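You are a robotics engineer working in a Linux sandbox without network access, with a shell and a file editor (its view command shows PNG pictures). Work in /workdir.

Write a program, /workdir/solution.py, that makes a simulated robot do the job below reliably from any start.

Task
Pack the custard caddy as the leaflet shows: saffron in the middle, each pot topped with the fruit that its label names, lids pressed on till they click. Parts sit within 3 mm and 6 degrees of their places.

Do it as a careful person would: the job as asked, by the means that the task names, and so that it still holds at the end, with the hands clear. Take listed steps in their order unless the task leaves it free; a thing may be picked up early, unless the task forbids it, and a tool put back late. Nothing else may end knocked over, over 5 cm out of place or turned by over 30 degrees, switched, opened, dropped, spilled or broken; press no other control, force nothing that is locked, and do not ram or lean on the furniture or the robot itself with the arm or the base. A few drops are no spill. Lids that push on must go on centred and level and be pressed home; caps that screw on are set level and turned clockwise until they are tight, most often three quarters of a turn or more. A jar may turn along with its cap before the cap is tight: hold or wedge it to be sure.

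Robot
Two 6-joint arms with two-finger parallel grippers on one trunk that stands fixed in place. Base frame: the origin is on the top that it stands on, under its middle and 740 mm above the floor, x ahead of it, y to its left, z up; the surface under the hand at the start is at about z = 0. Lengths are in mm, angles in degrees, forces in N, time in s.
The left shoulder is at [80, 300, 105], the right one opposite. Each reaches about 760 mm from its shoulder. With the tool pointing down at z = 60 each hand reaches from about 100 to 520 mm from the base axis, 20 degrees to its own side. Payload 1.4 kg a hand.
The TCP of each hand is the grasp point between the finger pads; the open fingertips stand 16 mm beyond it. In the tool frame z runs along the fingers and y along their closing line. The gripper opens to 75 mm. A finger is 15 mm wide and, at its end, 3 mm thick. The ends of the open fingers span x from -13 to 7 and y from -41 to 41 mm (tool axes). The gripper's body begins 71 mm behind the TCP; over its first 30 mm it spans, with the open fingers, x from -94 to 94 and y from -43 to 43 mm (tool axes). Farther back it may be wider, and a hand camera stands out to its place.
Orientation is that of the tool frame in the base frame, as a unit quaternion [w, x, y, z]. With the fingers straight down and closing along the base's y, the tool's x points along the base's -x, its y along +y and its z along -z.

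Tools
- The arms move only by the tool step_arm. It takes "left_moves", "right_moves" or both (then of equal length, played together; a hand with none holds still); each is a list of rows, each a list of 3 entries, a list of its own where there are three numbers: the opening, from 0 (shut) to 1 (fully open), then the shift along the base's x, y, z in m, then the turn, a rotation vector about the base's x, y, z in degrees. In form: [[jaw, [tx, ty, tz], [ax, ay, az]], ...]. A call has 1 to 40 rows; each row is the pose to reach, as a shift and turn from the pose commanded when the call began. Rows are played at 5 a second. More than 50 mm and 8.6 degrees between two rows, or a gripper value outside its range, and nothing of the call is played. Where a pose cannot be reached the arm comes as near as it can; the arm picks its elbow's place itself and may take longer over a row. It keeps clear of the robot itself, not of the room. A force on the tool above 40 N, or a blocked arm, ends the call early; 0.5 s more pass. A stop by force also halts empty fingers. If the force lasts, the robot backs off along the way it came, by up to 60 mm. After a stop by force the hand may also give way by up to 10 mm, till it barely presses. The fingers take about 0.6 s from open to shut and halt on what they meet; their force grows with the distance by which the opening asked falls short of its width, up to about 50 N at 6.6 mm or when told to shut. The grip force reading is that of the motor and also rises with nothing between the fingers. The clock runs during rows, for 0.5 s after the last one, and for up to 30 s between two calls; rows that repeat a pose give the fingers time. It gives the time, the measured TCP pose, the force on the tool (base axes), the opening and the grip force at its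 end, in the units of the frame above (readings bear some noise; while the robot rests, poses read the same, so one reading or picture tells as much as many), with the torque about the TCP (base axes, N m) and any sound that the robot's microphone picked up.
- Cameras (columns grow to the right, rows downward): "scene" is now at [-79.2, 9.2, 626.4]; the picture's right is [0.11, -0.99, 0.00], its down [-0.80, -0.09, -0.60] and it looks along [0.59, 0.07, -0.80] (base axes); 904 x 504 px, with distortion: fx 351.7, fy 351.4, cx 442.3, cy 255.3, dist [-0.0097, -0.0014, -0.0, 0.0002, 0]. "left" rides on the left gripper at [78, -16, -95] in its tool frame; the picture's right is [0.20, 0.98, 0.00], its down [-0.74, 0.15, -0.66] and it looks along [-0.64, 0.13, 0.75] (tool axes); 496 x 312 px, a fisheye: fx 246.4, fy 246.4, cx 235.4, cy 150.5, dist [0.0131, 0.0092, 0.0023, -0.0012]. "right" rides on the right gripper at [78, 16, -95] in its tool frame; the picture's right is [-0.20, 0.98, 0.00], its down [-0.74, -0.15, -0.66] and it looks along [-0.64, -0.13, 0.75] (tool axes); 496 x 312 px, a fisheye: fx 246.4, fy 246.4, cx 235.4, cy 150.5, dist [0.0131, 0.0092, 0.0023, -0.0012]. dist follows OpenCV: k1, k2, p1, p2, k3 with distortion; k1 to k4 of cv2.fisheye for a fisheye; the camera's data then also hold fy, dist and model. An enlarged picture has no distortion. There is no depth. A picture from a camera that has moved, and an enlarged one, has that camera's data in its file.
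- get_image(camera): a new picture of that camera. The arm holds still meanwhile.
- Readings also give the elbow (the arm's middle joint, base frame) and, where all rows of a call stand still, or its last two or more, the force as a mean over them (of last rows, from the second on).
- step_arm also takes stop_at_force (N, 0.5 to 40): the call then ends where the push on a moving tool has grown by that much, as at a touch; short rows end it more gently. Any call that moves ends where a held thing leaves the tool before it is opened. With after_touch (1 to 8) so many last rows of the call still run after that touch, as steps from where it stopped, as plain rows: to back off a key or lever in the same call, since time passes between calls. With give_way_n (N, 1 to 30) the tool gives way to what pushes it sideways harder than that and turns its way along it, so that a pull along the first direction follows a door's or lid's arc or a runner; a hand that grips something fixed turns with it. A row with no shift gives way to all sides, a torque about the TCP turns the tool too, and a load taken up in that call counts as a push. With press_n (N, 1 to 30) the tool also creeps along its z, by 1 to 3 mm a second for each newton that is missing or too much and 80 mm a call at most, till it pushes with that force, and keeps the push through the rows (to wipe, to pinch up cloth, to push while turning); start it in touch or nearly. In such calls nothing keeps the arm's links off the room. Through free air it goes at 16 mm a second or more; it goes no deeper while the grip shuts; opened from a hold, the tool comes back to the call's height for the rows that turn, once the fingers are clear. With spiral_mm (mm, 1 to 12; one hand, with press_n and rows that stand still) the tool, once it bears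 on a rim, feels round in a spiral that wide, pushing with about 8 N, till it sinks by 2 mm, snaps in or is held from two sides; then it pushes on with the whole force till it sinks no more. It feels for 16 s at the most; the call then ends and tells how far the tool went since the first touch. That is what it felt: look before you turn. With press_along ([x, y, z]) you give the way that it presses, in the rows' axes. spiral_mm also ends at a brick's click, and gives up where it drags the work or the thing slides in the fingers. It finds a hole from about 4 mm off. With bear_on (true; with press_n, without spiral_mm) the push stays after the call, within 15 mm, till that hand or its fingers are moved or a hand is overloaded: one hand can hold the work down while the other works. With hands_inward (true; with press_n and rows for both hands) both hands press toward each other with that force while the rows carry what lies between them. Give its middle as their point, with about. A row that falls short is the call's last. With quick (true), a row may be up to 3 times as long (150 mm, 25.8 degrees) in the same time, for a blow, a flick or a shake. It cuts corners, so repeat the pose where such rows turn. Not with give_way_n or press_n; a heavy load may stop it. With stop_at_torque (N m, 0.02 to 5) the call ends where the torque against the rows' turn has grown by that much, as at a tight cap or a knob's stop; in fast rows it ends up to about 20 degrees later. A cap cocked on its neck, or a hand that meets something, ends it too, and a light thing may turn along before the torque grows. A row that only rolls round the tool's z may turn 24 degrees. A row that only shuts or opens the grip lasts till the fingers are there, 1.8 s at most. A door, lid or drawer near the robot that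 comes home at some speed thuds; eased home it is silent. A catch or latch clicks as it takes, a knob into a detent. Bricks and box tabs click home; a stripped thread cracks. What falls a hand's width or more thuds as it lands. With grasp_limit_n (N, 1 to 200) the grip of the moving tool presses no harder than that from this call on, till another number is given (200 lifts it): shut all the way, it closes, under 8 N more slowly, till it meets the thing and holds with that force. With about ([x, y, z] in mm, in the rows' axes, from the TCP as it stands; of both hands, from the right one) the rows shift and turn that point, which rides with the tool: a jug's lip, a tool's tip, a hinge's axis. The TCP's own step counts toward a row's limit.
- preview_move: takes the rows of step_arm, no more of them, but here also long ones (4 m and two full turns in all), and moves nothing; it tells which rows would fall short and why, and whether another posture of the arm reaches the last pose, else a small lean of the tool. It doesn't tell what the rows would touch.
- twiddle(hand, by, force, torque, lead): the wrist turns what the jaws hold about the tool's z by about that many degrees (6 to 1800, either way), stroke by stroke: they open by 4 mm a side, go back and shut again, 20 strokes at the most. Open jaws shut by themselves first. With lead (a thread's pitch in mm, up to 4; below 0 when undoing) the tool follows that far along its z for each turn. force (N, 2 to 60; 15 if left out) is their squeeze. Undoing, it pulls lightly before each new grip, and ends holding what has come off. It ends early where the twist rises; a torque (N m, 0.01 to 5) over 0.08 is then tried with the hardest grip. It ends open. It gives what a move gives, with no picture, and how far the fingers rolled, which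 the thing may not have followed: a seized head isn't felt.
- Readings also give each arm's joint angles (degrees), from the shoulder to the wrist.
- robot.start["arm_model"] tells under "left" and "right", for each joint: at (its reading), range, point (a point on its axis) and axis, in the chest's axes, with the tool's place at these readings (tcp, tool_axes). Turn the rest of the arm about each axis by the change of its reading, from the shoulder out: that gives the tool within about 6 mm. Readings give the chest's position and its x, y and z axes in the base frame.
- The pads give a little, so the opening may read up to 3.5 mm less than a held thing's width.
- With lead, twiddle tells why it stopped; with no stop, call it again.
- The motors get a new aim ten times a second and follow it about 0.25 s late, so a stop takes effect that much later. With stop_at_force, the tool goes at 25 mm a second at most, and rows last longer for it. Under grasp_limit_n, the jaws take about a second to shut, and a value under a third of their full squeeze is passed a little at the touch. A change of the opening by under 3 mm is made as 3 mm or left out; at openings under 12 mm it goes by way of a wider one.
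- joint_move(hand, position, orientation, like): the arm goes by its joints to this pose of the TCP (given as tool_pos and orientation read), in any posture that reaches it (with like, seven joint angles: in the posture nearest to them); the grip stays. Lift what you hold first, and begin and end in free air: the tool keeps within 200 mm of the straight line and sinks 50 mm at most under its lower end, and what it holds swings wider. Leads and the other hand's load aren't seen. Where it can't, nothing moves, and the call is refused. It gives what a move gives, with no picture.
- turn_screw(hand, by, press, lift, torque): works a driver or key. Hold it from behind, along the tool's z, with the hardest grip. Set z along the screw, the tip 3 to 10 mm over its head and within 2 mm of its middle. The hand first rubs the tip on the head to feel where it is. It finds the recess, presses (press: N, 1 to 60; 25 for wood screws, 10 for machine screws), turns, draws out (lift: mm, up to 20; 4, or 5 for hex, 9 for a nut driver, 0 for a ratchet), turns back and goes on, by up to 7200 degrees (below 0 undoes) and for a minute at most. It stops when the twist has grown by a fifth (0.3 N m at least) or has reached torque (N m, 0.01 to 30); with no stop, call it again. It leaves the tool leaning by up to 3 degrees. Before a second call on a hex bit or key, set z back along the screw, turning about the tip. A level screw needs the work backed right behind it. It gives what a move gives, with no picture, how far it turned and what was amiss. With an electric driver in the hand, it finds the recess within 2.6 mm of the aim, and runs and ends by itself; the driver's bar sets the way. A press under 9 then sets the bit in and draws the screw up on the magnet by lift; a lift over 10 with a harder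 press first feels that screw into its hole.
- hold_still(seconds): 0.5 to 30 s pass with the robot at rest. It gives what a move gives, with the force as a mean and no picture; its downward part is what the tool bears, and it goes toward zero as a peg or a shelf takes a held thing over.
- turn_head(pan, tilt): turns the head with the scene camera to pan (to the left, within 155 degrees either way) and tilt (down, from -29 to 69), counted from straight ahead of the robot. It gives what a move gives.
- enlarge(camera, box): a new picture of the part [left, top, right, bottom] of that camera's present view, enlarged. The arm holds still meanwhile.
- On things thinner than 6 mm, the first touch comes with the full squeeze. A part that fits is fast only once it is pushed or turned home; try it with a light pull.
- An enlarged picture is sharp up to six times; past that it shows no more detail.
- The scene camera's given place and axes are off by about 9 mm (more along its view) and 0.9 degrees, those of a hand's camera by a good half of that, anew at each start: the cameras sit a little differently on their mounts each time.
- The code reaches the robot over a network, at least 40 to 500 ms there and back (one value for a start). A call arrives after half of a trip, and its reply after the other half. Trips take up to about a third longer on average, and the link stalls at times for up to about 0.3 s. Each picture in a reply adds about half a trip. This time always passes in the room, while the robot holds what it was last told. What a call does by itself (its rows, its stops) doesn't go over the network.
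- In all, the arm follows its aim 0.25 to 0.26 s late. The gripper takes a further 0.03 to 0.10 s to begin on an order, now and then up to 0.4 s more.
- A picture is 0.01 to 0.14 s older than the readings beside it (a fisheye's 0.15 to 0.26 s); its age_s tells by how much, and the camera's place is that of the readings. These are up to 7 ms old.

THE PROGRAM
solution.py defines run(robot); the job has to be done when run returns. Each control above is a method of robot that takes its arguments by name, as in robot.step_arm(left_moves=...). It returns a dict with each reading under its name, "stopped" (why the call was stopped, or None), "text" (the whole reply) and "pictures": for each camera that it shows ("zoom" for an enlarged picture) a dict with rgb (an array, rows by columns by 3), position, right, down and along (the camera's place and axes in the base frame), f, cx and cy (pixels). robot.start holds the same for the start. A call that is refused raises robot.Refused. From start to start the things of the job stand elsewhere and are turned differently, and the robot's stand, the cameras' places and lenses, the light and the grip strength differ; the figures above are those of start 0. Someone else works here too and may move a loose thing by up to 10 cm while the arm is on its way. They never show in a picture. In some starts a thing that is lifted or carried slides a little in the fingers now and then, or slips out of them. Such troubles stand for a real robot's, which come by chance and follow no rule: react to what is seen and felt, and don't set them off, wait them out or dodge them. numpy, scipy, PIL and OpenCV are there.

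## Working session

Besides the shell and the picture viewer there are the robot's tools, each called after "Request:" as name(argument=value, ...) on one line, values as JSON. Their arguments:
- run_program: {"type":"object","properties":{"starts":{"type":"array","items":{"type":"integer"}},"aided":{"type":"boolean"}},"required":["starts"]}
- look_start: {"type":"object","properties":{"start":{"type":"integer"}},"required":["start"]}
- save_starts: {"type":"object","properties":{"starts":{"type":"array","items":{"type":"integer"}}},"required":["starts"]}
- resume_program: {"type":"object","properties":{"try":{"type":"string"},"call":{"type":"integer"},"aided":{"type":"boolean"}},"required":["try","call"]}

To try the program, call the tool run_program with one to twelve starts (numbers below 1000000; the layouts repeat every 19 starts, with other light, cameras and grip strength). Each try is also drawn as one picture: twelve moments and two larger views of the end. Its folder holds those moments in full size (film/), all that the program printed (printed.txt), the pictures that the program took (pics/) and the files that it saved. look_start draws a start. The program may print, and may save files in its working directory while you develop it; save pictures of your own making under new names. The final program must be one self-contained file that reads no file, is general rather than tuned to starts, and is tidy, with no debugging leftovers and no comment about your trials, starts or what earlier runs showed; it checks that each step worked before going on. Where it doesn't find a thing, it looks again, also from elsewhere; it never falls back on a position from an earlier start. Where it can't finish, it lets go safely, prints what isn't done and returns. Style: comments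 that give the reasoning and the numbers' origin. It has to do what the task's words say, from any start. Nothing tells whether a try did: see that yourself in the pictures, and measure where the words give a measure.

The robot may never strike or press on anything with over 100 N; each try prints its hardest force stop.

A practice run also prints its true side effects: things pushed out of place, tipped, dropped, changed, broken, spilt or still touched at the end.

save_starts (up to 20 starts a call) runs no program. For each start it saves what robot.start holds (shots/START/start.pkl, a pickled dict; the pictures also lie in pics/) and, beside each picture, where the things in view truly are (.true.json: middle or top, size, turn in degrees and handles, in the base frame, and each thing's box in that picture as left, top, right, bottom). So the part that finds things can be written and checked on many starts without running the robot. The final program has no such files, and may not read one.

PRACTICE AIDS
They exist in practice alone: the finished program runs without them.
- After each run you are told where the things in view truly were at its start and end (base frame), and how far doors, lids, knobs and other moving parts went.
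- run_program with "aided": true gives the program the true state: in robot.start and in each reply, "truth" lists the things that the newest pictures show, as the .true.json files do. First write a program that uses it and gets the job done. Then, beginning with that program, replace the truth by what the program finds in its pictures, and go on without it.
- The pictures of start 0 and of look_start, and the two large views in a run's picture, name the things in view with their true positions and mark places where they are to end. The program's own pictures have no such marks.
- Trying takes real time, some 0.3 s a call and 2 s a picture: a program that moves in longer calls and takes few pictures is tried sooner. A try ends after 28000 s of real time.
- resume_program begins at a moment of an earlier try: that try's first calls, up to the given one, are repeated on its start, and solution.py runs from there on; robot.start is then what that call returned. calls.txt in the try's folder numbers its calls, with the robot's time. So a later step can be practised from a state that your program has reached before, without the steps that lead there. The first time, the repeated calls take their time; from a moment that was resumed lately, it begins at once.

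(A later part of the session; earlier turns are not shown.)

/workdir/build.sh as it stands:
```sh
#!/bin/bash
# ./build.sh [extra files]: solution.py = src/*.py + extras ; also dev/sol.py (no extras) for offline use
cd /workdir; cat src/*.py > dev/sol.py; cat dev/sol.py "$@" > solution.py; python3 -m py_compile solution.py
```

```bash
cd /workdir && cat src/60_room.py src/70_survey.py
```

```text
# ---------------------------------------------------------------------------
# What is known to stand on the table, and ways through it.
# ---------------------------------------------------------------------------

TRAVEL_MARGIN = 16.0


class Thing:
    def __init__(self, shape, T):
        self.shape, self.pose = shape, T

    @property
    def middle(self):
        return place_of(self.pose, self.shape.solid.middle)

    @property
    def cloud(self):
        return place_of(self.pose, self.shape.solid.cloud)


ROBOT_PARTS = [Thing(Post, pose())] + [Thing(Plate, pose(p=foot)) for foot in FOOT.values()]


def clearance(tools, points, things):
    """For each tool pose, the least distance of its points from the table and the things."""
    world = place_of(tools, points)
    least = world[..., 2].min(-1)
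    for thing in things:
        # Only points within 40 mm of a thing's bounds are worth measuring; more is ample anyway.
        cloud = thing.cloud
        near = np.all((world > cloud.min(0) - 40) & (world < cloud.max(0) + 40), -1)
        distance = np.full(near.shape, 40.0)
        distance[near] = thing.shape.solid.distance(place_of(inv(thing.pose), world[near]))
        least = np.minimum(least, distance.min(-1))
    return least


def own_room(model, tools, points):
    """How far the hand's points stay from its upper arm, whose axis the robot keeps 50 mm from."""
    link = model.foot @ link_poses(model.joints_for(tools))[1]
    local = place_of(inv(link) @ tools, points) - JOINT_AT[1]
    local[..., 2] -= np.clip(local[..., 2], 0, UPPER_ARM)
    return norm(local).min(-1) - 50


def way_between(model, start, goal, points, things):
    """The lowest path of joint readings that keeps a margin, and the margin that it keeps."""
    ends = model.tool_at(np.array([start, goal]))
    wanted = min(TRAVEL_MARGIN, clearance(ends, points, things).min() - 1)
    best = None
    for rise in (None, 0, 15, 30, 50, 75, 110, 150):
        stations = [start, goal]
        if rise is not None:
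            heights = ends[:, 2, 3]
            raised = shifted(ends, UP * (heights.max() + rise - heights)[:, None])
            stations[1:1] = np.clip(model.joints_for(raised), JOINT_LOW, JOINT_HIGH)
        path = np.vstack([np.linspace(a, b, 2 + int(abs(b - a).max() / (2 * DEG)))[1:]
                          for a, b in zip(stations, stations[1:])])
        margin = clearance(model.tool_at(path), points, things).min()
        if best is None or margin > best[1]:
            best = path, margin
        if margin >= wanted:
            break
    return best


def outlooks(model, point, distances):
    """Tool poses within reach from which the hand's camera faces a point."""
    azimuth = np.arctan2(*(point - model.foot[:3, 3])[1::-1])
    heading, lean, roll, distance = grid(np.arange(-90, 91, 22.5) * DEG + azimuth, np.arange(-30, 41, 14) * DEG,
                                         np.array([-24, 0, 24]) * DEG, distances)
    tools = pose(tool_axes(heading, lean) @ rot_about(X, roll))
    cameras = tools @ model.mount
    tools[:, :3, 3] = point - distance[:, None] * cameras[:, :3, 2] - cameras[:, :3, 3]
    tools = tools[model.slack(tools) > 2 * DEG]
    return tools[own_room(model, tools, hand_points(FULL_OPENING, model.mount)) > 10]


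# ---------------------------------------------------------------------------
# Finding everything with the scene camera. Its enlarged pictures are redrawn as
# one view straight down from the same eye, in which the table has one scale.
# ---------------------------------------------------------------------------

# The stretch of table that the arms can reach, and a little more (far left and near right).
TABLE = np.array([[640.0, 700, 0], [90, -700, 0]])
MAP_SCALE = 1.5
LOOKING_DOWN = np.stack([-Y, -X, -UP], 1)


def top_view(pictures, camera):
    eye = camera[:3, 3]
    cx, cy = MAP_SCALE * (TABLE[0] - eye)[1::-1]
    size = tuple(int(v) for v in MAP_SCALE * (TABLE[0] - TABLE[1])[1::-1])
    top = np.array([[MAP_SCALE * eye[2], 0, cx], [0, MAP_SCALE * eye[2], cy], [0, 0, 1]])
    rgb = np.zeros((size[1], size[0], 3), np.uint8)
    for p in pictures:
        lens = np.array([[p["f"], 0, p["cx"]], [0, p["f"], p["cy"]], [0, 0, 1]])
        cv2.warpPerspective(np.asarray(p["rgb"]), top @ LOOKING_DOWN.T @ camera[:3, :3] @ np.linalg.inv(lens),
                            size, rgb, borderMode=cv2.BORDER_TRANSPARENT)
    view = View({"rgb": rgb, "f": top[0, 0], "cx": cx, "cy": cy}, pose(LOOKING_DOWN, eye))
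    view.hidden[rgb.max(2) == 0] = 1
    return view


def against_table(view):
    """Each pixel's colour, counted against the white of the table."""
    colours = view.colours(1.5)
    return colours - np.median(colours[::5, ::5][view.hidden[::5, ::5] == 0], 0)


def disc(radius):
    return cv2.getStructuringElement(cv2.MORPH_ELLIPSE, (2 * int(radius) + 1,) * 2)


def coloured(view):
    """Deep shadows can be as yellow as 0.2; the apple's flesh in full light has only 0.17."""
    light, red, yellow = cv2.split(against_table(view))
    mask = (red > 0.17) | (yellow > np.clip(0.15 - 0.25 * light, 0.11, 0.25))
    return (mask & (view.hidden == 0)).astype(np.uint8)


def custard_map(view):
    light, red, yellow = cv2.split(against_table(view))
    return 0.6 * ((yellow > 0.35) & (red < 0.5)).astype(np.float32)


def lid_map(view):
    """The lids are bluer than what lies around them, by about 0.1."""
    blue = -against_table(view)[..., 1:].sum(2)
    around = np.clip(128 + 400 * blue, 0, 255).astype(np.uint8)
    around[cv2.dilate(coloured(view) | view.hidden, disc(4)) > 0] = 128
    return np.clip((blue - (cv2.medianBlur(around, 181) - np.float32(128)) / 400) / 0.06, -0.3, 1)


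def caddy_guesses(view, gaps):
    """The four ways in which the caddy could fill the largest patch of colour with its gaps closed."""
    mask = cv2.medianBlur(cv2.morphologyEx(coloured(view), cv2.MORPH_CLOSE, disc(gaps * MAP_SCALE / 2)), 41)
    depth = cv2.distanceTransform(np.pad(mask, 1), cv2.DIST_L2, 5)[1:-1, 1:-1]
    # The patch's core is free of the smaller things that touch it in the picture.
    count, labels = cv2.connectedComponents((depth >= 0.55 * depth.max()).astype(np.uint8))
    pixels = np.argwhere(labels == labels.flat[np.argmax(depth)])[:, ::-1]
    centre, _, angle = cv2.minAreaRect(view.point_at_height(pixels, 0.7 * CADDY_TOP)[:, :2].astype(np.float32))
    return standing(*centre, 0, (angle + np.arange(4) * 90) * DEG)


def straight_edges(view, z, yaw_range):
    """For each yaw: a frame, and maps of the edges along its y and along its x at height z.

    A map's cell [i, j] lies at (2 i, 2 j) mm in the frame.
    """
    grey = view.colours(1.5)[..., 0].copy()
    plain = 1 - cv2.dilate(coloured(view) | view.hidden, disc(5)).astype(np.float32)
    cells = np.stack(np.meshgrid(np.arange(0.0, 700, 2), np.arange(0.0, 1400, 2), 0.0, indexing="ij"), -1)[:, :, 0]
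    for yaw in yaw_range:
        frame = standing(*TABLE.mean(0)[:2], z, yaw) @ pose(p=(-350, -700, 0))
        at = view.project(place_of(frame, cells)).astype(np.float32)
        level = cv2.remap(grey, at, None, cv2.INTER_LINEAR, borderMode=cv2.BORDER_REPLICATE)
        free = cv2.remap(plain, at, None, cv2.INTER_LINEAR)
        # Sharp lines count, soft shadows and grain don't: bends of the brightness, averaged along them.
        yield frame, *(free * np.tanh(abs(cv2.blur(cv2.Sobel(level, -1, *order, ksize=1), run)) / 0.04)
                       for order, run in (((0, 2), (7, 1)), ((2, 0), (1, 7))))


def find_leaflet(view, caddy):
    """The card's foot is the longest straight line behind the caddy."""
    best = (0.0, None)
    for frame, lines, _ in straight_edges(view, 0, np.arange(-14, 14.1, 0.7) * DEG):
        lines = cv2.blur(lines, (int(Leaflet.solid.half[1]), 1), borderType=cv2.BORDER_CONSTANT)
        lines[:int(place_of(inv(frame), caddy[:3, 3])[0] + 110) // 2] = 0
        i, j = np.unravel_index(np.argmax(lines), lines.shape)
        if lines[i, j] > best[0]:
            best = lines[i, j], frame @ pose(rot_about(Y, Leaflet.lean), (2 * i, 2 * j, 0))
    return [Thing(Leaflet, best[1])] if best[0] > 0.4 else []


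def find_boards(view):
    """The boards are as white as the table; their four sides are sought together."""
    long, short = (int(h) for h in Board.solid.half[:2])
    found = []
    for frame, along_y, along_x in straight_edges(view, 7, np.arange(-16, 16.1, 1) * DEG):
        along_y, along_x = cv2.dilate(along_y, np.ones((3, 1))), cv2.dilate(along_x, np.ones((1, 3)))
        along_y, along_x = cv2.blur(along_y, (long, 1)), cv2.blur(along_x, (1, short))
        total = sum(np.roll(along_y, k * short // 2, 0) + np.roll(along_x, k * long // 2, 1) for k in (-1, 1)) / 4
        for _ in range(2):
            i, j = np.unravel_index(np.argmax(total), total.shape)
            found.append((total[i, j], frame @ standing(2 * i, 2 * j, -7, 90 * DEG)))
            total[:, max(j - long, 0):j + long] = 0
    boards = []
    for score, T in sorted(found, key=lambda f: -f[0]):
        if score > 0.3 and len(boards) < 2 and all(norm(b.middle - T[:3, 3]) > 240 for b in boards):
            boards.append(Thing(Board, T))
    return boards


def lift_needed(part, T, supports):
    """How far a part must rise to lie on the table and the given boxes, not in or over them."""
    points = place_of(T, part.hull.cloud)
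    floor = np.zeros(len(points))
    for thing in supports:
        solid = thing.shape.solid
        over = np.all(abs(place_of(inv(thing.pose), points) - solid.middle)[:, :2] < solid.half[:2] - 2, 1)
        floor[over] = np.maximum(floor[over], 2 * solid.half[2])
    return (floor - points[:, 2]).max()


def laid_down(part, T, eye, supports):
    """The pose slid along the line of sight until the part rests on something."""
    sight = eye - place_of(T, part.solid.middle)
    for _ in range(3):
        T = shifted(T, sight / sight[2] * lift_needed(part, T, supports))
    return T


def resting_guesses(part, view, point, supports, rests):
    """Poses that put a part on the line of sight to a point; at a board's edge it may lean."""
    middle, leans = view.point_at_height(view.project(point), part.solid.middle[2] + 5), [np.eye(3)]
    for thing in [] if part.rolls else supports:
        local = place_of(inv(thing.pose), middle) - thing.shape.solid.middle
        beyond = abs(local[:2]) - thing.shape.solid.half[:2]
        # The edge bears the part somewhere between its middle and its rim.
        slant = np.arcsin(min(2 * thing.shape.solid.half[2] / (1.6 * part.solid.half[0]), 0.6))
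        for k in np.flatnonzero((beyond > -12) & (beyond.max() < 2 * part.solid.half[0])):
            leans.append(rot(slant * np.sign(local[k]) * np.cross(UP, thing.pose[:3, k])))
    return np.array([laid_down(part, pose(lean @ R, middle - lean @ R @ part.solid.middle), view.eye, supports)
                     for lean in leans for R in rests])


def overlap(view, part, T, patch):
    """Intersection over union of a part's silhouette and a patch (a convex polygon of pixels)."""
    outline = cv2.convexHull(view.project(place_of(T, part.hull.cloud)).astype(np.float32))
    common = cv2.intersectConvexConvex(outline, patch)[0]
    return common / (cv2.contourArea(outline) + cv2.contourArea(patch) - common)


def likeness(view, tint, part, T):
    """How well the hues of the faces that show agree with the picture, from 0 to 1."""
    hull = part.hull
    sight = unit(place_of(inv(T), view.eye) - hull.centres)
    weights = hull.areas * np.maximum(np.sum(sight * hull.planes[:, :3], 1), 0)
    pixels = view.project(place_of(T, 0.85 * hull.centres + 0.15 * part.solid.middle))
    weights = weights * view.shows(pixels)
    seen = cv2.remap(tint, pixels[None].astype(np.float32), None, cv2.INTER_LINEAR)[0]
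    wanted = hull.colours[:, 1:]
    misfit = norm(seen - wanted) / (0.06 + 0.3 * norm(wanted))
    return weights @ np.exp(-0.5 * misfit ** 2) / (weights.sum() + 1e-9)


def find_large(part, count, view, evidence, supports):
    """Pots or lids: fitted at the peaks of a map, each hiding what it explains from the next.

    They are sought upright first, and only if some are missing in any attitude.
    """
    found, small = [], dict(dsize=None, fx=1 / 3, fy=1 / 3, interpolation=cv2.INTER_AREA)
    for rests, spots in ((part.rests[:1], 6), (part.rests[1:], 2)):
        left = evidence.copy()
        for _ in range(count + 6):
            smooth = cv2.GaussianBlur(cv2.resize(left * (view.hidden == 0), **small), (0, 0), 5 * MAP_SCALE)
            if len(found) == count or smooth.max() < 0.4:
                break
            peak = 3 * np.array(np.unravel_index(np.argmax(smooth), smooth.shape)[::-1]) + 1
            cv2.circle(left, peak.tolist(), int(18 * MAP_SCALE), 0, -1)
            guesses = resting_guesses(part, view, view.point_at_height(peak, 0), supports, rests)
            best = fit(part, shifted(guesses[:, None], ring(7, 0, spots)), view,
                       lambda T: part.lying_leeway(T, 5, 7))
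            if best.score > 0.47 and best.shown > 0.5:
                found.append(Thing(part, laid_down(part, best.pose, view.eye, supports)))
                view.hide(place_of(found[-1].pose, part.hull.cloud), 1.5)
    return found


def find_small(parts, view, supports):
    """Each patch of colour is tried as each part; the best matches are handed out first."""
    tint = against_table(view)[..., 1:].copy()
    mask = cv2.morphologyEx(coloured(view), cv2.MORPH_OPEN, disc(4 * MAP_SCALE))
    patches = [cv2.convexHull(c).astype(np.float32)
               for c in cv2.findContours(mask, cv2.RETR_EXTERNAL, cv2.CHAIN_APPROX_SIMPLE)[0]]
    matches = []
    for k, patch in enumerate(patches):
        moments = cv2.moments(patch)
        point = view.point_at_height(np.array([moments["m10"], moments["m01"]]) / moments["m00"], 0)
        for part in parts:
            def worth(T):
                return overlap(view, part, T, patch) * likeness(view, tint, part, T)
            guesses = sorted(resting_guesses(part, view, point, supports, part.rests), key=worth)[-5:]
            if worth(guesses[-1]) > 0.1:
                fits = [fit(part, T, view, part.lying_leeway(T, 3, 10)) for T in guesses]
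                matches += [(f.score * worth(f.pose), k, part, f.pose) for f in fits]
    found, used = [], set()
    for value, k, part, T in sorted(matches, key=lambda m: -m[0]):
        if value > 0.1 and not {k, part} & used:
            used |= {k, part}
            found.append(Thing(part, laid_down(part, T, view.eye, supports)))
    return found


class Head:
    """The scene camera. The head is turned once and stays so, and so its calibration holds.

    The caddy stands flat on the table and shows its pose to a fraction of a millimetre. The
    frame used from then on is the one in which it first stood where this camera saw it.
    """

    def __init__(self, robot):
        robot.turn_head(pan=0, tilt=56)
        self.lens = Lens(robot, "scene")
        self.camera = camera_pose(robot.get_image(camera="scene")["pictures"]["scene"])
        self.calibrated = False

    def tiles(self):
        """Eight enlargements that cover the table at about 2 pixels a millimetre."""
        pixels = self.lens.pixels(self.camera, block(TABLE[1] + 60 * Y, TABLE[0] - 60 * Y + 40 * UP, 2000))
        low, high = np.maximum(pixels.min(0), 0), np.minimum(pixels.max(0), self.lens.size)
        step = (high - low) / (4, 2)
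        return [self.lens.enlarge(low + step * k - 2, low + step * k + step + 2)
                for k in np.stack(grid(range(4), range(2)), 1)]

    def find_caddy(self, tiles, shape, earlier):
        """It is sought where it last stood, then by its colour, then so across the grey of lids."""
        view = top_view(tiles, self.camera)
        for guesses in earlier + [caddy_guesses(view, gaps) for gaps in (0, 60)]:
            found = fit(shape, guesses, view, freedom((6, 6, 4), (0.5, 0.5, 3)), tries=2)
            if found.score > 0.4:
                break
        else:
            raise Trouble("the caddy isn't in view")
        close = View(self.lens.picture(self.camera, place_of(found.pose, 1.1 * shape.solid.cloud)), self.camera)
        seen = fit(shape, found.pose, close, freedom(3, 0.7)).pose
        x, y, _ = close.point_at_height(close.project(seen[:3, 3]), 0)
        T = standing(x, y, 0, yaw_of(seen))
        if not self.calibrated:
            self.camera, self.calibrated = T @ inv(seen) @ self.camera, True
        return T
```

```bash
cd /workdir && cat src/80_plan.py dev/trace.py dev/rec.py; cat tmp/res.py
```

```text
# ---------------------------------------------------------------------------
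# Choosing a hand, a grip and where to set a part down. Costs have no unit; an
# easy carry costs about 4.
# ---------------------------------------------------------------------------

FINGERTIP = 16.5
# How far back from a grip the hand looks at a part, and how far it rises afterwards.
LOOK_FAR, LOOK_NEAR, LIFT = 95.0, 48.0, 40.0
RELAY_COST = 9.0
HEADINGS, LEANS = np.arange(0, 360, 15), np.arange(-180, 180, 7.5)
# On the table a part may be let go this far from level (degrees): all of them then rock back.
TILTS = np.arange(-4, 5) * 7.5


def backed(tool, distance):
    return tool @ pose(p=-distance * UP)


def tilt_cost(degrees):
    return (degrees / 7.5) ** 2


def effort(model, tools, opening, things, taking=False, strict=True, least_room=1.2):
    """A cost for each tool pose, infinite where the hand can't work.

    It grows with the lean of the hand, with the slope of the closing line, near the joints'
    limits and near other things. The hand leaves straight up; when `taking` it comes in along
    its fingers. Plans are `strict`, which leaves a reserve for how the grip turns out.
    """
    shape, tools = tools.shape[:-2], tools.reshape(-1, 4, 4)
    cost = np.full(len(tools), np.inf)
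    lean, slope = np.pi - tilt_of(tools), abs(np.arcsin(tools[:, 2, 1]))
    k = np.flatnonzero((lean < (53 if strict else 65) * DEG) & (slope < 37 * DEG))
    if len(k):
        way = [tools[k], shifted(tools[k], 20 * UP), shifted(tools[k], LIFT * UP)]
        way = np.array(way + [backed(tools[k], d) for d in (20, LOOK_NEAR) if taking])
        slack = model.slack(way).min(0) + (0 if strict else 3 * DEG)
        k, way, slack = k[slack > 0], way[:, slack > 0], slack[slack > 0]
    if len(k):
        points = hand_points(opening, model.mount)
        room = np.minimum(clearance(way, points, things), own_room(model, way, points)).min(0)
        cost[k] = np.where(room > least_room, (lean[k] / (24 * DEG)) ** 2 + (slope[k] / (12 * DEG)) ** 2
                           + 3 * np.exp(-slack / (7 * DEG)) + 8 * np.exp(-room / 3.5), np.inf)
    return cost.reshape(shape)


class Hold:
    """A way to hold a part, with its grips (tool poses in the part's frame) by heading and lean.

    The fingers close on `width` with `force`, around the point `height` up the part's axis,
    and their tips reach `reach` past it. They come in `spare` wider than the part, and open by
    `play` to let it go, `drop` above its seat.
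    """

    def __init__(self, part, spare, raised, least_room, width, force, height, reach, play, drop, headings=HEADINGS):
        self.width, self.force, self.play, self.drop, self.least_room = width, force, play, drop, least_room
        self.height, self.opening = height, min(width + spare, FULL_OPENING)
        self.allowed = np.isin(HEADINGS, headings)
        axes = tool_axes(HEADINGS[:, None] * DEG, LEANS * DEG)
        # From the side the part is gripped about its middle, from below as far past that.
        middle = part.solid.middle[2]
        point = (middle + (height + raised - middle) * np.cos(LEANS * DEG))[:, None] * UP
        self.grips = pose(axes, point - (FINGERTIP - reach) * axes[..., 2])

    def taking(self, model, T, things):
        cost = np.full(self.grips.shape[:2], np.inf)
        cost[self.allowed] = effort(model, T @ self.grips[self.allowed], self.opening, things,
                                    taking=True, least_room=self.least_room)
        return cost

    def leaving(self, model, goal, things):
        tools = shifted(goal.pose, self.drop * UP * goal.final) @ self.grips
        cost = effort(model, tools, self.width + self.play, things)
        if goal.any_spin:
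            cost = np.broadcast_to(cost.min(0), cost.shape)
        if not goal.final:
            cost = np.min([np.roll(cost, round(tilt / 7.5), 1) + tilt_cost(tilt) for tilt in TILTS], 0)
        return cost


def holds(part, *sizes):
    """The usual hold first; for tight places, fingers nearly shut, higher up, and at last brushing."""
    return [Hold(part, *fit_in, *sizes)
            for fit_in in ((20, 0, 1.2), (8, 0, 1.2), (8, 3, 1.2), (8, 6, 1.2), (6, 3, -1.5))]


# Fruit dents from 7 N on, and at 15 N a lid goes 3 mm out of round. The apple is best taken by its
# flat ends; across, only friction holds it. Pots and tin are pushed a little past their seats,
# which the soft arm takes up.
#                     width, force, height, reach, play, drop
HOLDS = {TIN: holds(TIN, 36, 20, 33, 7, 12, -1.5),
         POT: holds(POT, 56, 20, 37, 12, 12, -1.5),
         LID: holds(LID, 59, 4, 16, 10, 10, 2.5),
         BANANA: holds(BANANA, 29, 3, 10, 4.5, 4.5, 1.5),
         GRAPE: holds(GRAPE, 23, 3, 11, 5.5, 7, 1),
         STRAWBERRY: holds(STRAWBERRY, 30, 3, 14.5, 5.5, 5, 1),
         APPLE: sorted(holds(APPLE, 36, 3, 11.5, 3, 6, 5, (90, 270)) + holds(APPLE, 22, 3, 7, 3, 7, 1.5, (0, 180)),
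                       key=lambda hold: hold.least_room < 0)}


class Goal:
    """Where a part is to be left: its seat if `final`, else a stop on the way."""

    def __init__(self, T, any_spin, final=False):
        self.pose, self.any_spin, self.final = T, any_spin, final


class Move:
    """One carry; its cost includes that of the carries that have to follow."""

    def __init__(self, cost=np.inf, arm=None, hold=None, grip=None, goal=None):
        self.cost, self.arm, self.hold, self.grip, self.goal = cost, arm, hold, grip, goal

    def __lt__(self, other):
        return self.cost < other.cost


def free_spots(things, near):
    """A few flat places with room for a part and a hand, the nearest first."""
    x, y = grid(np.arange(180.0, 481, 15), np.arange(-480.0, 481, 15))
    spots, room = np.stack([x, y, 0 * x], 1), np.full(len(x), np.inf)
    for thing in things:
        local = place_of(inv(thing.pose), spots + 5 * UP)
        if thing.shape is Board:
            beyond = (abs(local[:, :2]) - Board.solid.half[:2]).max(1)
            spots[beyond < 0, 2] = 2 * Board.solid.half[2]
            room = np.minimum(room, abs(beyond) + 20)
        else:
            room = np.minimum(room, thing.shape.solid.distance(local))
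    chosen = []
    for k in np.argsort(norm(spots - near) + 3 * np.maximum(75 - room, 0)):
        if room[k] > 52 and len(chosen) < 6 and all(norm(spots[k] - s) > 90 for s in chosen):
            chosen.append(spots[k])
    return chosen


def resting(part, R, spot):
    """Poses with these attitudes that have the part's middle over a spot and its lowest point on it."""
    lowest = (R[..., 2, :] @ part.hull.cloud.T).min(-1)
    return pose(R, spot - R @ part.solid.middle * [1, 1, 0] - lowest[..., None] * UP)


def plan(arms, thing, hold, seat, things):
    """The best next Move that brings a thing to its seat, or nearer to that.

    Set down on the way, a part can be stood up, turned, gripped anew or handed to the other
    arm. Where it can't be stood up at once, it is first laid on its side in a better direction.
    """
    part, options = thing.shape, []

    def offer(goal, further):
        options.append((goal, [further + hold.leaving(arm.model, goal, things) for arm in arms]))

    def taking(T):
        return [hold.taking(arm.model, T, things) for arm in arms]

    def best(costs):
        totals = [(a + b, arm, goal) for goal, leaving in options for a, b, arm in zip(costs, leaving, arms)]
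        total, arm, goal = min(totals, key=lambda t: t[0].min())
        return Move(total.min(), arm, hold, hold.grips.reshape(-1, 4, 4)[np.argmin(total)], goal)

    first = taking(thing.pose)
    if np.min(first) == np.inf:
        return Move()
    offer(seat, 0.0)
    spots = free_spots(things, (thing.middle + 2 * seat.pose[:3, 3]) / 3)
    stages = [(UPRIGHT[None] if seat.any_spin else yaws(8), RELAY_COST + 3)]
    if tilt_of(thing.pose) > 45 * DEG:
        stages.append((yaws(8, ON_SIDE), np.inf))
    for attitudes, good_enough in stages:
        if best(first).cost < good_enough:
            break
        for stop in [T for spot in spots for T in resting(part, attitudes, spot)]:
            further = RELAY_COST + best(taking(stop)).cost
            if further + 1 < best(first).cost:
                offer(Goal(stop, seat.any_spin), further)
    return best(first)


def way_to_leave(model, load, goal, things):
    """The pose in which to leave a held part at a goal, given how it sits in the fingers."""
    part, hold = load.thing.shape, load.hold
    spins = np.arange(0, 360, 5) if goal.any_spin else np.array([0] if goal.final else [-10, 0, 10])
    poses, more = goal.pose @ pose(rot_about(UP, spins * DEG)), 0.0
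    if not goal.final:
        lowest = place_of(goal.pose, part.hull.cloud)[:, 2].min()
        spot = np.r_[place_of(goal.pose, part.solid.middle)[:2], lowest]
        closing = (poses @ inv(load.grasp))[:, :3, 1]
        poses = resting(part, rot(TILTS[:, None, None] * DEG * closing) @ poses[:, :3, :3], spot)
        more = tilt_cost(TILTS)[:, None]
    tools = shifted(poses, hold.drop * UP * goal.final) @ inv(load.grasp)
    cost = more + effort(model, tools, hold.width + hold.play, things, strict=False, least_room=-1.5)
    return poses.reshape(-1, 4, 4)[np.argmin(cost)] if cost.min() < np.inf else None

exec(open('/workdir/dev/rec.py').read())
import traceback as _tb
np.set_printoptions(suppress=True,linewidth=200,precision=1)
_L=[];_F=open('trace.txt','w');_S={}
_NM={'pot':'custard pot','lid':'dome lid','tin':'saffron tin','banana':'banana slice','grape':'seedless grape','strawberry':'ripe strawberry','apple':'apple piece','lemon':'lemon wedge'}
def _st(A,B):
    s=step_between(A,B);return '%s %s'%(s[:3].round(1),(s[3:]/DEG).round(1))
def _snap(tag,v,shape,T):
    im=np.clip(v.rgb[...,::-1]*min(2.5,130/max(v.rgb.mean(),1)),0,255).astype(np.uint8).copy()
    rows=shape.edges(place_of(inv(T),v.eye));P=v.project(place_of(T,rows[:,:3]))
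    for p,o in zip(P,v.shows(P)):
        if abs(p).max()<5000: cv2.circle(im,(int(p[0]*8),int(p[1]*8)),10,(0,255,0) if o else (255,0,0),-1,cv2.LINE_AA,3)
    cv2.imwrite('dbg_%04d_%s.jpg'%(_S['R'].n,tag),im)
def log(tag,*a):
    R=_S['R'];t=''
    if tag=='plan' or tag=='TROUBLE': _save()
    if tag in('caddy','inspect','in hand','placed'):
        v,shape,f,T=a[:4];m=pose(p=shape.solid.middle)
        t='%s sc %.2f sh %.2f d %s tilt %.0f'%(shape.name,f.score,f.shown,_st(T@m,f.pose@m),tilt_of(f.pose)/DEG);_snap(tag.replace(' ','')+'_'+shape.name,v,a[4] if len(a)>4 else shape,f.pose)
        if tag in('in hand','placed'): t+=' '+_S['slid']
        _L.append((tag,R.n,shape.name,dict(camera=v.camera,f=v.f,centre=v.centre,hidden=np.packbits(v.hidden),guess=T,pose=f.pose,score=f.score)))
        if tag=='placed' and R.truth:
            c=[x for x in R.truth if x['name']=='custard caddy'];k=[x for x in R.truth if x['name']==_NM[shape.name]]
            if k:
                x=min(k,key=lambda x:norm(np.array(x['centre'])-(f.pose@m)[:3,3]));t+=' TRUE tilt %s z %s'%(x['tilt'],x['foot_top_z'])
                if c: t+=' local %s'%place_of(inv(standing(*c[0]['centre'][:2],0,c[0]['yaw']*DEG)@pose(p=(0,2.5,0))),x['centre'])+' yaw %.0f'%((x['yaw']-c[0]['yaw']+180)%360-180)+' seen %s yaw %.0f'%(place_of(inv(_S['job'].caddy.pose),(f.pose@m)[:3,3]),yaw_of(inv(_S['job'].caddy.pose)@f.pose)/DEG)
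    elif tag=='survey': t=' '.join('%s%s'%(x.shape.name[:3],x.middle.round().astype(int).tolist()) for x in [a[0].caddy]+a[0].loose).replace(', ',',')
    elif tag=='calibrated': t='%s fingers %.2f resid %s'%(a[0].side,a[1].score,np.array([norm(step_between(c,a[0].model.tool_at(q)@a[0].model.mount)[:3]) for q,c in a[2]]).round(1))
    elif tag=='opened':
        if a[0]>-1.2: return
        t='%.1f'%a[0]
    elif tag=='slid':
        _S['slid']='(%.2f %.2f)'%a;return
    elif tag=='way':
        if a[0]>8: return
        t='%.1f'%a[0]
    elif tag=='plan': t='%s %s cost %.1f %s final %s lean %.0f at %s'%(a[0].name,a[1],a[2].cost,a[2].arm.side,(a[2].goal.final,a[2].goal.any_spin,HOLDS[a[0]].index(a[2].hold)),180-tilt_of(a[2].grip)/DEG,a[3].middle.round())
    elif tag in('before grip','above','down'):
        r=a[0].reply;t='%s F %s w %.1f %s %s'%(_st(a[1],a[0].tool),r[a[0].side+'_force'],a[0].opening,a[2] if tag!='before grip' else '',r['stopped'] or '')
        t+=' '+' '.join(l for l in r['text'].splitlines() if 'sound' in l.lower() or 'click' in l.lower() or 'hear' in l.lower() or 'reach' in l.lower())
    elif tag=='slip': t='%s at %s: %s'%(a[1].thing.shape.name,a[1].thing.middle.round(),a[0].reply['stopped'])
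    elif tag=='gripped': t='w %.1f f %.1f'%(a[0].opening,a[0].reply[a[0].side+'_finger_force'])
    else: t=' '.join(str(x) for x in a)
    print(R.n,tag,t,file=_F,flush=True)
_SH={x.name:x for x in (POT,LID,TIN,BANANA,GRAPE,STRAWBERRY,APPLE,LEMON,Board,Leaflet,Post,Plate,Caddy)}
def _save():
    j=_S['job'];f=lambda L:[(t.shape.name,t.pose) for t in L]
    if j.caddy is not None: _pk.dump(dict(start=_S['R'].start,caddy=j.caddy.pose,fixed=f(j.fixed),loose=f(j.loose),packed=[(p.name,w,t.pose) for (p,w),t in j.packed.items()],head=j.head.camera,arms=[(a.model.errors,a.lead,a.jaw,a.calibrated) for a in j.arms]),open('state_%04d.pkl'%_S['R'].n,'wb'))
def _load(R,fn,n):
    d=_pk.load(open(fn,'rb'));now=R.start;R.start=d['start'];j=Job(R);f=lambda L:[Thing(_SH[n],T) for n,T in L];R.n=n
    j.caddy=Thing(Caddy,d['caddy']);j.fixed=f(d['fixed']);j.loose=f(d['loose']);j.packed={(_SH[p],w):Thing(_SH[p],T) for p,w,T in d['packed']}
    j.head=Head.__new__(Head);j.head.lens=Lens(R,'scene');j.head.camera=d['head'];j.head.calibrated=True
    r=R.hold_still(seconds=0.5)
    for a,(e,lead,jaw,c) in zip(j.arms,d['arms']):
        a.model=ArmModel(a.side,a.model.given_mount,e);a.lead,a.jaw,a.calibrated=lead,jaw,c;a.note(r)
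    return j
_RESUME=None
def _experiment(job):
    try: job.pack_all();job.clear_hands()
    except Trouble as t: log('TROUBLE',t);job.work()
def run(robot):
    R=_S['R']=Rec(robot);t0=_tm.time();c0=_tm.process_time();job=_S['job']=_load(R,*_RESUME) if _RESUME else Job(R)
    try: _experiment(job) if _RESUME else job.work()
    except (Exception,KeyboardInterrupt): print(_tb.format_exc()[-300:]);print(_tb.format_exc(),file=_F)
    finally:
        R.dump(L=_L,models={a.side:(a.model.given_mount,a.model.errors) for a in job.arms});print('calls',R.n,'real %.0f cpu %.0f'%(_tm.time()-t0,_tm.process_time()-c0));_F.flush()
"""dev recorder: exec'd into the solution namespace by experiments"""
import pickle as _pk, time as _tm, sys as _sys
class Rec:
    def __init__(s,robot):
        s._r=robot;s.start=robot.start;s.Refused=robot.Refused;s.log=[];s.n=0;s.cap=1050;s.truth=robot.start.get('truth')
    def __getattr__(s,name):
        f=getattr(s._r,name)
        def g(**kw):
            s.n+=1
            if s.n>s.cap: raise KeyboardInterrupt('call cap')
            r=f(**kw)
            if r.get('truth'): s.truth=r['truth']
            q={k:v for k,v in r.items() if k!='pictures'}
            q['pictures']={c:{**{k:v for k,v in p.items() if k!='rgb'},'n':s.n} for c,p in (r.get('pictures') or {}).items()}
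            for p in (r.get('pictures') or {}).values(): p['n']=s.n
            s.log.append((name,kw,q));return r
        return g
    def dump(s,**extra):
        _pk.dump(dict(start=s.start,log=s.log,**extra),open('rec.pkl','wb'))
_RESUME=('/workdir/runs/027_start6/state_0284.pkl',284)
```

```bash
cd /workdir && cut -c1-210 runs/028_start6/trace.txt | grep -v ' caddy ' | head -90; ./build.sh dev/trace.py
```

```text
285 plan apple apple cost 29.7 right final (False, False, 4) lean 30 at [ 510. -215.   17.]
288 inspect apple sc 0.75 sh 1.00 d [-0.1  1.3  0. ] [1.6 0.2 0.8] tilt 21
290 inspect apple sc 0.79 sh 1.00 d [ 0.8 -1.4  0.1] [-0.   0.3 -0. ] tilt 22
296 inspect apple sc 0.78 sh 1.00 d [-1.1  1.4  0.1] [-0.4  1.5  0.4] tilt 23
298 inspect apple sc 0.87 sh 1.00 d [-0.3 -0.4  0.4] [ 0.1 -0.2 -0.3] tilt 23
298 before grip [ 1.3  1.4 -0.6] [-0.2 -0.   0.2] F [-1.6, -1.3, -1.4] w 41.9   
299 gripped w 22.1 f 5.3
301 in hand apple sc 0.86 sh 0.84 d [ 0.4 -0.4  0.5] [ 0.8  0.1 -0.5] tilt 23 (0.86 0.87)
306 plan apple apple cost 17.1 left final (False, False, 0) lean 0 at [180. 120.  11.]
309 inspect apple sc 0.82 sh 1.00 d [-0.6  0.4 -0.7] [-0.1 -0.  10.5] tilt 0
311 inspect apple sc 0.97 sh 1.00 d [0.6 0.4 0.5] [-0.4  0.1  0.4] tilt 0
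316 inspect apple sc 0.96 sh 1.00 d [-1.   0.5  0.4] [-0.  -0.2 -0.1] tilt 1
316 before grip [ 1.  -0.2 -0.9] [0.  0.3 0.3] F [0.9, -0.5, -0.2] w 56.1   
317 gripped w 35.6 f 6.4
319 in hand apple sc 0.98 sh 0.69 d [0.  0.  0.1] [0.1 0.2 0.1] tilt 1 (0.98 0.99)
324 plan apple apple cost 6.3 left final (True, False, 0) lean 15 at [180. 105.  11.]
327 inspect apple sc 0.77 sh 1.00 d [-1.8  0.7 -0.3] [ 0.3 -0.8  0.3] tilt 1
329 inspect apple sc 0.83 sh 1.00 d [ 0.6 -0.6 -0.2] [ 0.4 -0.9 -0.2] tilt 2
332 inspect apple sc 0.84 sh 1.00 d [-0.2  0.7  0.7] [0.3 0.1 0.1] tilt 2
332 before grip [-1.4 -0.2 -2.6] [ 0.2  0.1 -0.1] F [0.8, -0.1, 1.1] w 55.4   
333 gripped w 35.3 f 6.9
335 in hand apple sc 0.90 sh 0.80 d [ 0.3  0.3 -0.5] [ 1.1 -1.5 -0.3] tilt 4 (0.90 0.94)
339 in hand apple sc 0.90 sh 0.79 d [-0.4 -0.1 -0.5] [-0.4  2.5 -0.3] tilt 1 (0.90 0.92)
342 in hand apple sc 0.88 sh 0.79 d [-0.5 -0.1 -0.4] [-0.4  2.  -0.4] tilt 1 (0.88 0.92)
349 down [ 0.6 -0.2 -0.6] [-0.2 -0.2  0.1] F [-0.9, 0.3, -0.8] w 35.3 10.0  
352 placed apple sc 0.87 sh 1.00 d [1.5 0.1 0.2] [0.  0.7 0.2] tilt 1 (0.87 0.88) TRUE tilt 0 z [55.0, 77.0] local [-49.6  52.   66. ] yaw 0 seen [-50.   51.5  66.1] yaw 0
355 placed apple sc 0.85 sh 1.00 d [1.6 0.2 0.1] [0.2 0.8 0.2] tilt 1 (0.85 0.85) TRUE tilt 0 z [55.0, 77.0] local [-49.6  52.   66. ] yaw 0 seen [-50.   51.6  66. ] yaw 0
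355 plan lid apple cost 5.6 right final (True, True, 0) lean 38 at [ 504. -307.   26.]
358 inspect lid sc 0.65 sh 1.00 d [-0.6  0.5  1.5] [-0.3 -0.3  0.4] tilt 11
360 inspect lid sc 0.59 sh 1.00 d [-0.  -1.7  0.1] [-0.  -0.2 -0. ] tilt 11
363 inspect lid sc 0.55 sh 1.00 d [ 0.6  0.1 -0.8] [-0.1  0.1  0. ] tilt 11
363 before grip [-0.6 -1.   0.8] [-0.1 -0.2 -0. ] F [0.8, 0.9, 1.2] w 74.9   
364 gripped w 57.4 f 7.0
366 in hand lid sc 0.65 sh 0.83 d [ 0.  -0.2  0.3] [-0.2 -0.3 -0. ] tilt 10 (0.65 0.65)
369 in hand lid sc 0.59 sh 0.83 d [ 0.2 -0.   0.2] [ 0.1 -0.1 -0. ] tilt 0 (0.59 0.60)
372 in hand lid sc 0.63 sh 0.83 d [ 0.1 -0.1  0.2] [-0.   0.2  0. ] tilt 1 (0.63 0.63)
381 above [ 0.3 -0.2 -1.6] [-0.1  0.  -0. ] F [-0.6, -1.1, -0.1] w 59.1   
382 down [0.6 0.4 3.5] [ 0.  -0.2 -0. ] F [0.2, 0.4, 1.7] w 59.1   
384 in hand lid sc 0.62 sh 0.83 d [ 0.1 -0.   0.2] [-0.4  0.3 -0. ] tilt 0 (0.62 0.63)
387 in hand lid sc 0.68 sh 0.83 d [ 0.1 -0.   0.2] [-0.4  0.4 -0. ] tilt 0 (0.68 0.68)
390 above [0.  0.5 0.8] [ 0.3 -0.   0.1] F [2.0, 4.4, 1.2] w 59.1   
391 down [-0.8  0.  -1.1] [-0.2  0.2  0. ] F [1.6, -0.4, 2.3] w 59.1   
395 placed lid sc 0.61 sh 1.00 d [-0.2  0.1  1.9] [ 0.2 -0.1 -0. ] tilt 0 (0.61 0.61) TRUE tilt 0 z [58.0, 101.0] local [-49.8  50.   80. ] yaw 111 seen [-50.1  49.7  79.5] yaw -180
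399 above [ 0.9 -0.   1.8] [ 0.1 -0.1 -0. ] F [1.2, 1.6, 2.1] w 0.0   
403 pressed True 
404 plan lid banana cost 5.3 right final (True, True, 0) lean 22 at [ 366. -362.   21.]
406 inspect lid sc 0.63 sh 1.00 d [ 0.1 -0.7  0.9] [-0.4 -0.2 -0. ] tilt 0
408 inspect lid sc 0.64 sh 1.00 d [-0.2  0.7  0.2] [-0.  -0.1  0. ] tilt 0
410 inspect lid sc 0.63 sh 1.00 d [-0.2 -0.8  0.1] [-0.1 -0.  -0. ] tilt 1
414 inspect lid sc 0.57 sh 1.00 d [ 0.5 -0.  -0.4] [-0.   0.1 -0. ] tilt 1
414 before grip [-0.9 -0.1 -0.8] [-0.1  0.1  0. ] F [0.7, 0.6, 1.2] w 74.9   
415 gripped w 57.1 f 6.5
417 in hand lid sc 0.68 sh 0.84 d [ 0.1 -0.1  0.2] [-0.2 -0.  -0. ] tilt 1 (0.68 0.68)
420 in hand lid sc 0.60 sh 0.84 d [0.1 0.2 0.2] [ 0.1 -0.2 -0. ] tilt 0 (0.60 0.60)
423 in hand lid sc 0.65 sh 0.84 d [0.  0.2 0.2] [ 0.  -0.1  0. ] tilt 0 (0.65 0.65)
424 above [-0.2  0.7  0.4] [-0.1  0.5  0.3] F [1.5, 1.0, 0.2] w 58.7   
425 down [-1.   0.1  0.4] [-0.1  0.2  0.2] F [1.6, 1.2, 0.5] w 58.7   
429 placed lid sc 0.67 sh 1.00 d [-0.3  0.5  2.1] [-0.1  0.   0. ] tilt 0 (0.67 0.68) TRUE tilt 0 z [58.0, 101.0] local [49.7 49.6 80. ] yaw -115 seen [49.5 49.7 79.6] yaw -175
429 way 6.5
433 above [0.8 0.2 1.7] [ 0.1 -0.3 -0.2] F [1.3, 1.8, 1.3] w 0.0   heard: snap
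437 pressed True 
438 plan lid strawberry cost 5.3 right final (True, True, 0) lean 22 at [ 429. -169.   31.]
440 inspect lid sc 0.61 sh 1.00 d [ 0.1 -1.2  0.3] [-0.3 -0.2 -0. ] tilt 0
442 inspect lid sc 0.55 sh 1.00 d [-0.1  0.2  0.2] [ 0.1  0.  -0. ] tilt 0
444 inspect lid sc 0.53 sh 1.00 d [-0.6  0.9  0. ] [ 0.1 -0.   0. ] tilt 0
447 inspect lid sc 0.56 sh 0.99 d [ 0.3  0.3 -0.5] [ 0.1  0.1 -0. ] tilt 0
447 before grip [-0.5  0.5 -0. ] [-0.2 -0.2 -0.2] F [-0.1, -0.5, 0.7] w 74.9   
448 gripped w 56.8 f 6.2
450 in hand lid sc 0.59 sh 0.81 d [-0.   0.2  0.3] [-0.2 -0.3 -0. ] tilt 1 (0.59 0.59)
453 in hand lid sc 0.64 sh 0.81 d [-0.1  0.2  0.2] [-0.1 -0.3  0. ] tilt 0 (0.64 0.65)
456 in hand lid sc 0.71 sh 0.81 d [-0.   0.2  0.3] [-0.1 -0.2  0. ] tilt 0 (0.71 0.71)
460 above [0.4 0.7 0.9] [ 0.3 -0.2 -0. ] F [0.5, 0.4, 0.2] w 58.4   
461 down [ 0.4 -1.  -1.3] [-0.1  0.1  0. ] F [-1.7, -3.4, 0.6] w 58.4   
463 way 5.7
467 above [ 0.3 -0.4  2.6] [ 0.1 -0.  -0.1] F [0.7, 0.8, 3.2] w 0.0   
471 pressed True 
472 plan lid grape cost 4.3 right final (True, True, 0) lean 15 at [ 349. -214.   31.]
474 inspect lid sc 0.57 sh 1.00 d [ 0.1 -1.4  0.1] [-0.2 -0.1 -0. ] tilt 0
476 inspect lid sc 0.61 sh 1.00 d [-0.4  1.3 -0.1] [ 0.   0.1 -0. ] tilt 0
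478 inspect lid sc 0.62 sh 1.00 d [ 0.2 -0.8  0.3] [-0.1  0.1 -0. ] tilt 0
482 inspect lid sc 0.57 sh 1.00 d [ 0.1  0.5 -0.3] [ 0.3 -0.1  0. ] tilt 0
482 before grip [0.2 0.2 0.6] [-0.1  0.2  0. ] F [-0.5, -0.3, -0.7] w 74.9   
483 gripped w 57.8 f 5.1
485 in hand lid sc 0.68 sh 0.88 d [ 0.  0. -0.] [-0.3 -0.2 -0. ] tilt 0 (0.68 0.68)
487 in hand lid sc 0.56 sh 0.89 d [0.  0.1 0. ] [ 0.2 -0.1 -0. ] tilt 0 (0.56 0.56)
490 in hand lid sc 0.66 sh 0.88 d [0. 0. 0.] [-0.  -0.2  0. ] tilt 0 (0.66 0.66)
492 above [ 0.1  0.3 -0.3] [ 0.1 -0.   0. ] F [0.2, -0.5, -0.8] w 59.1   
493 down [-1.  -0.9 -0.8] [-0.1  0.1  0.2] F [0.2, -0.3, 0.7] w 59.1   
497 placed lid sc 0.75 sh 1.00 d [-0.4 -0.1  1. ] [-0.   0.1 -0. ] tilt 0 (0.75 0.75) TRUE tilt 0 z [58.0, 101.0] local [ 49.2 -50.9  80. ] yaw 46 seen [ 50.  -50.4  78.6] yaw 150
501 above [-0.2  0.6  1.9] [-0.  -0.   0.2] F [-0.1, 0.8, 1.6] w 0.0   heard: snap
```

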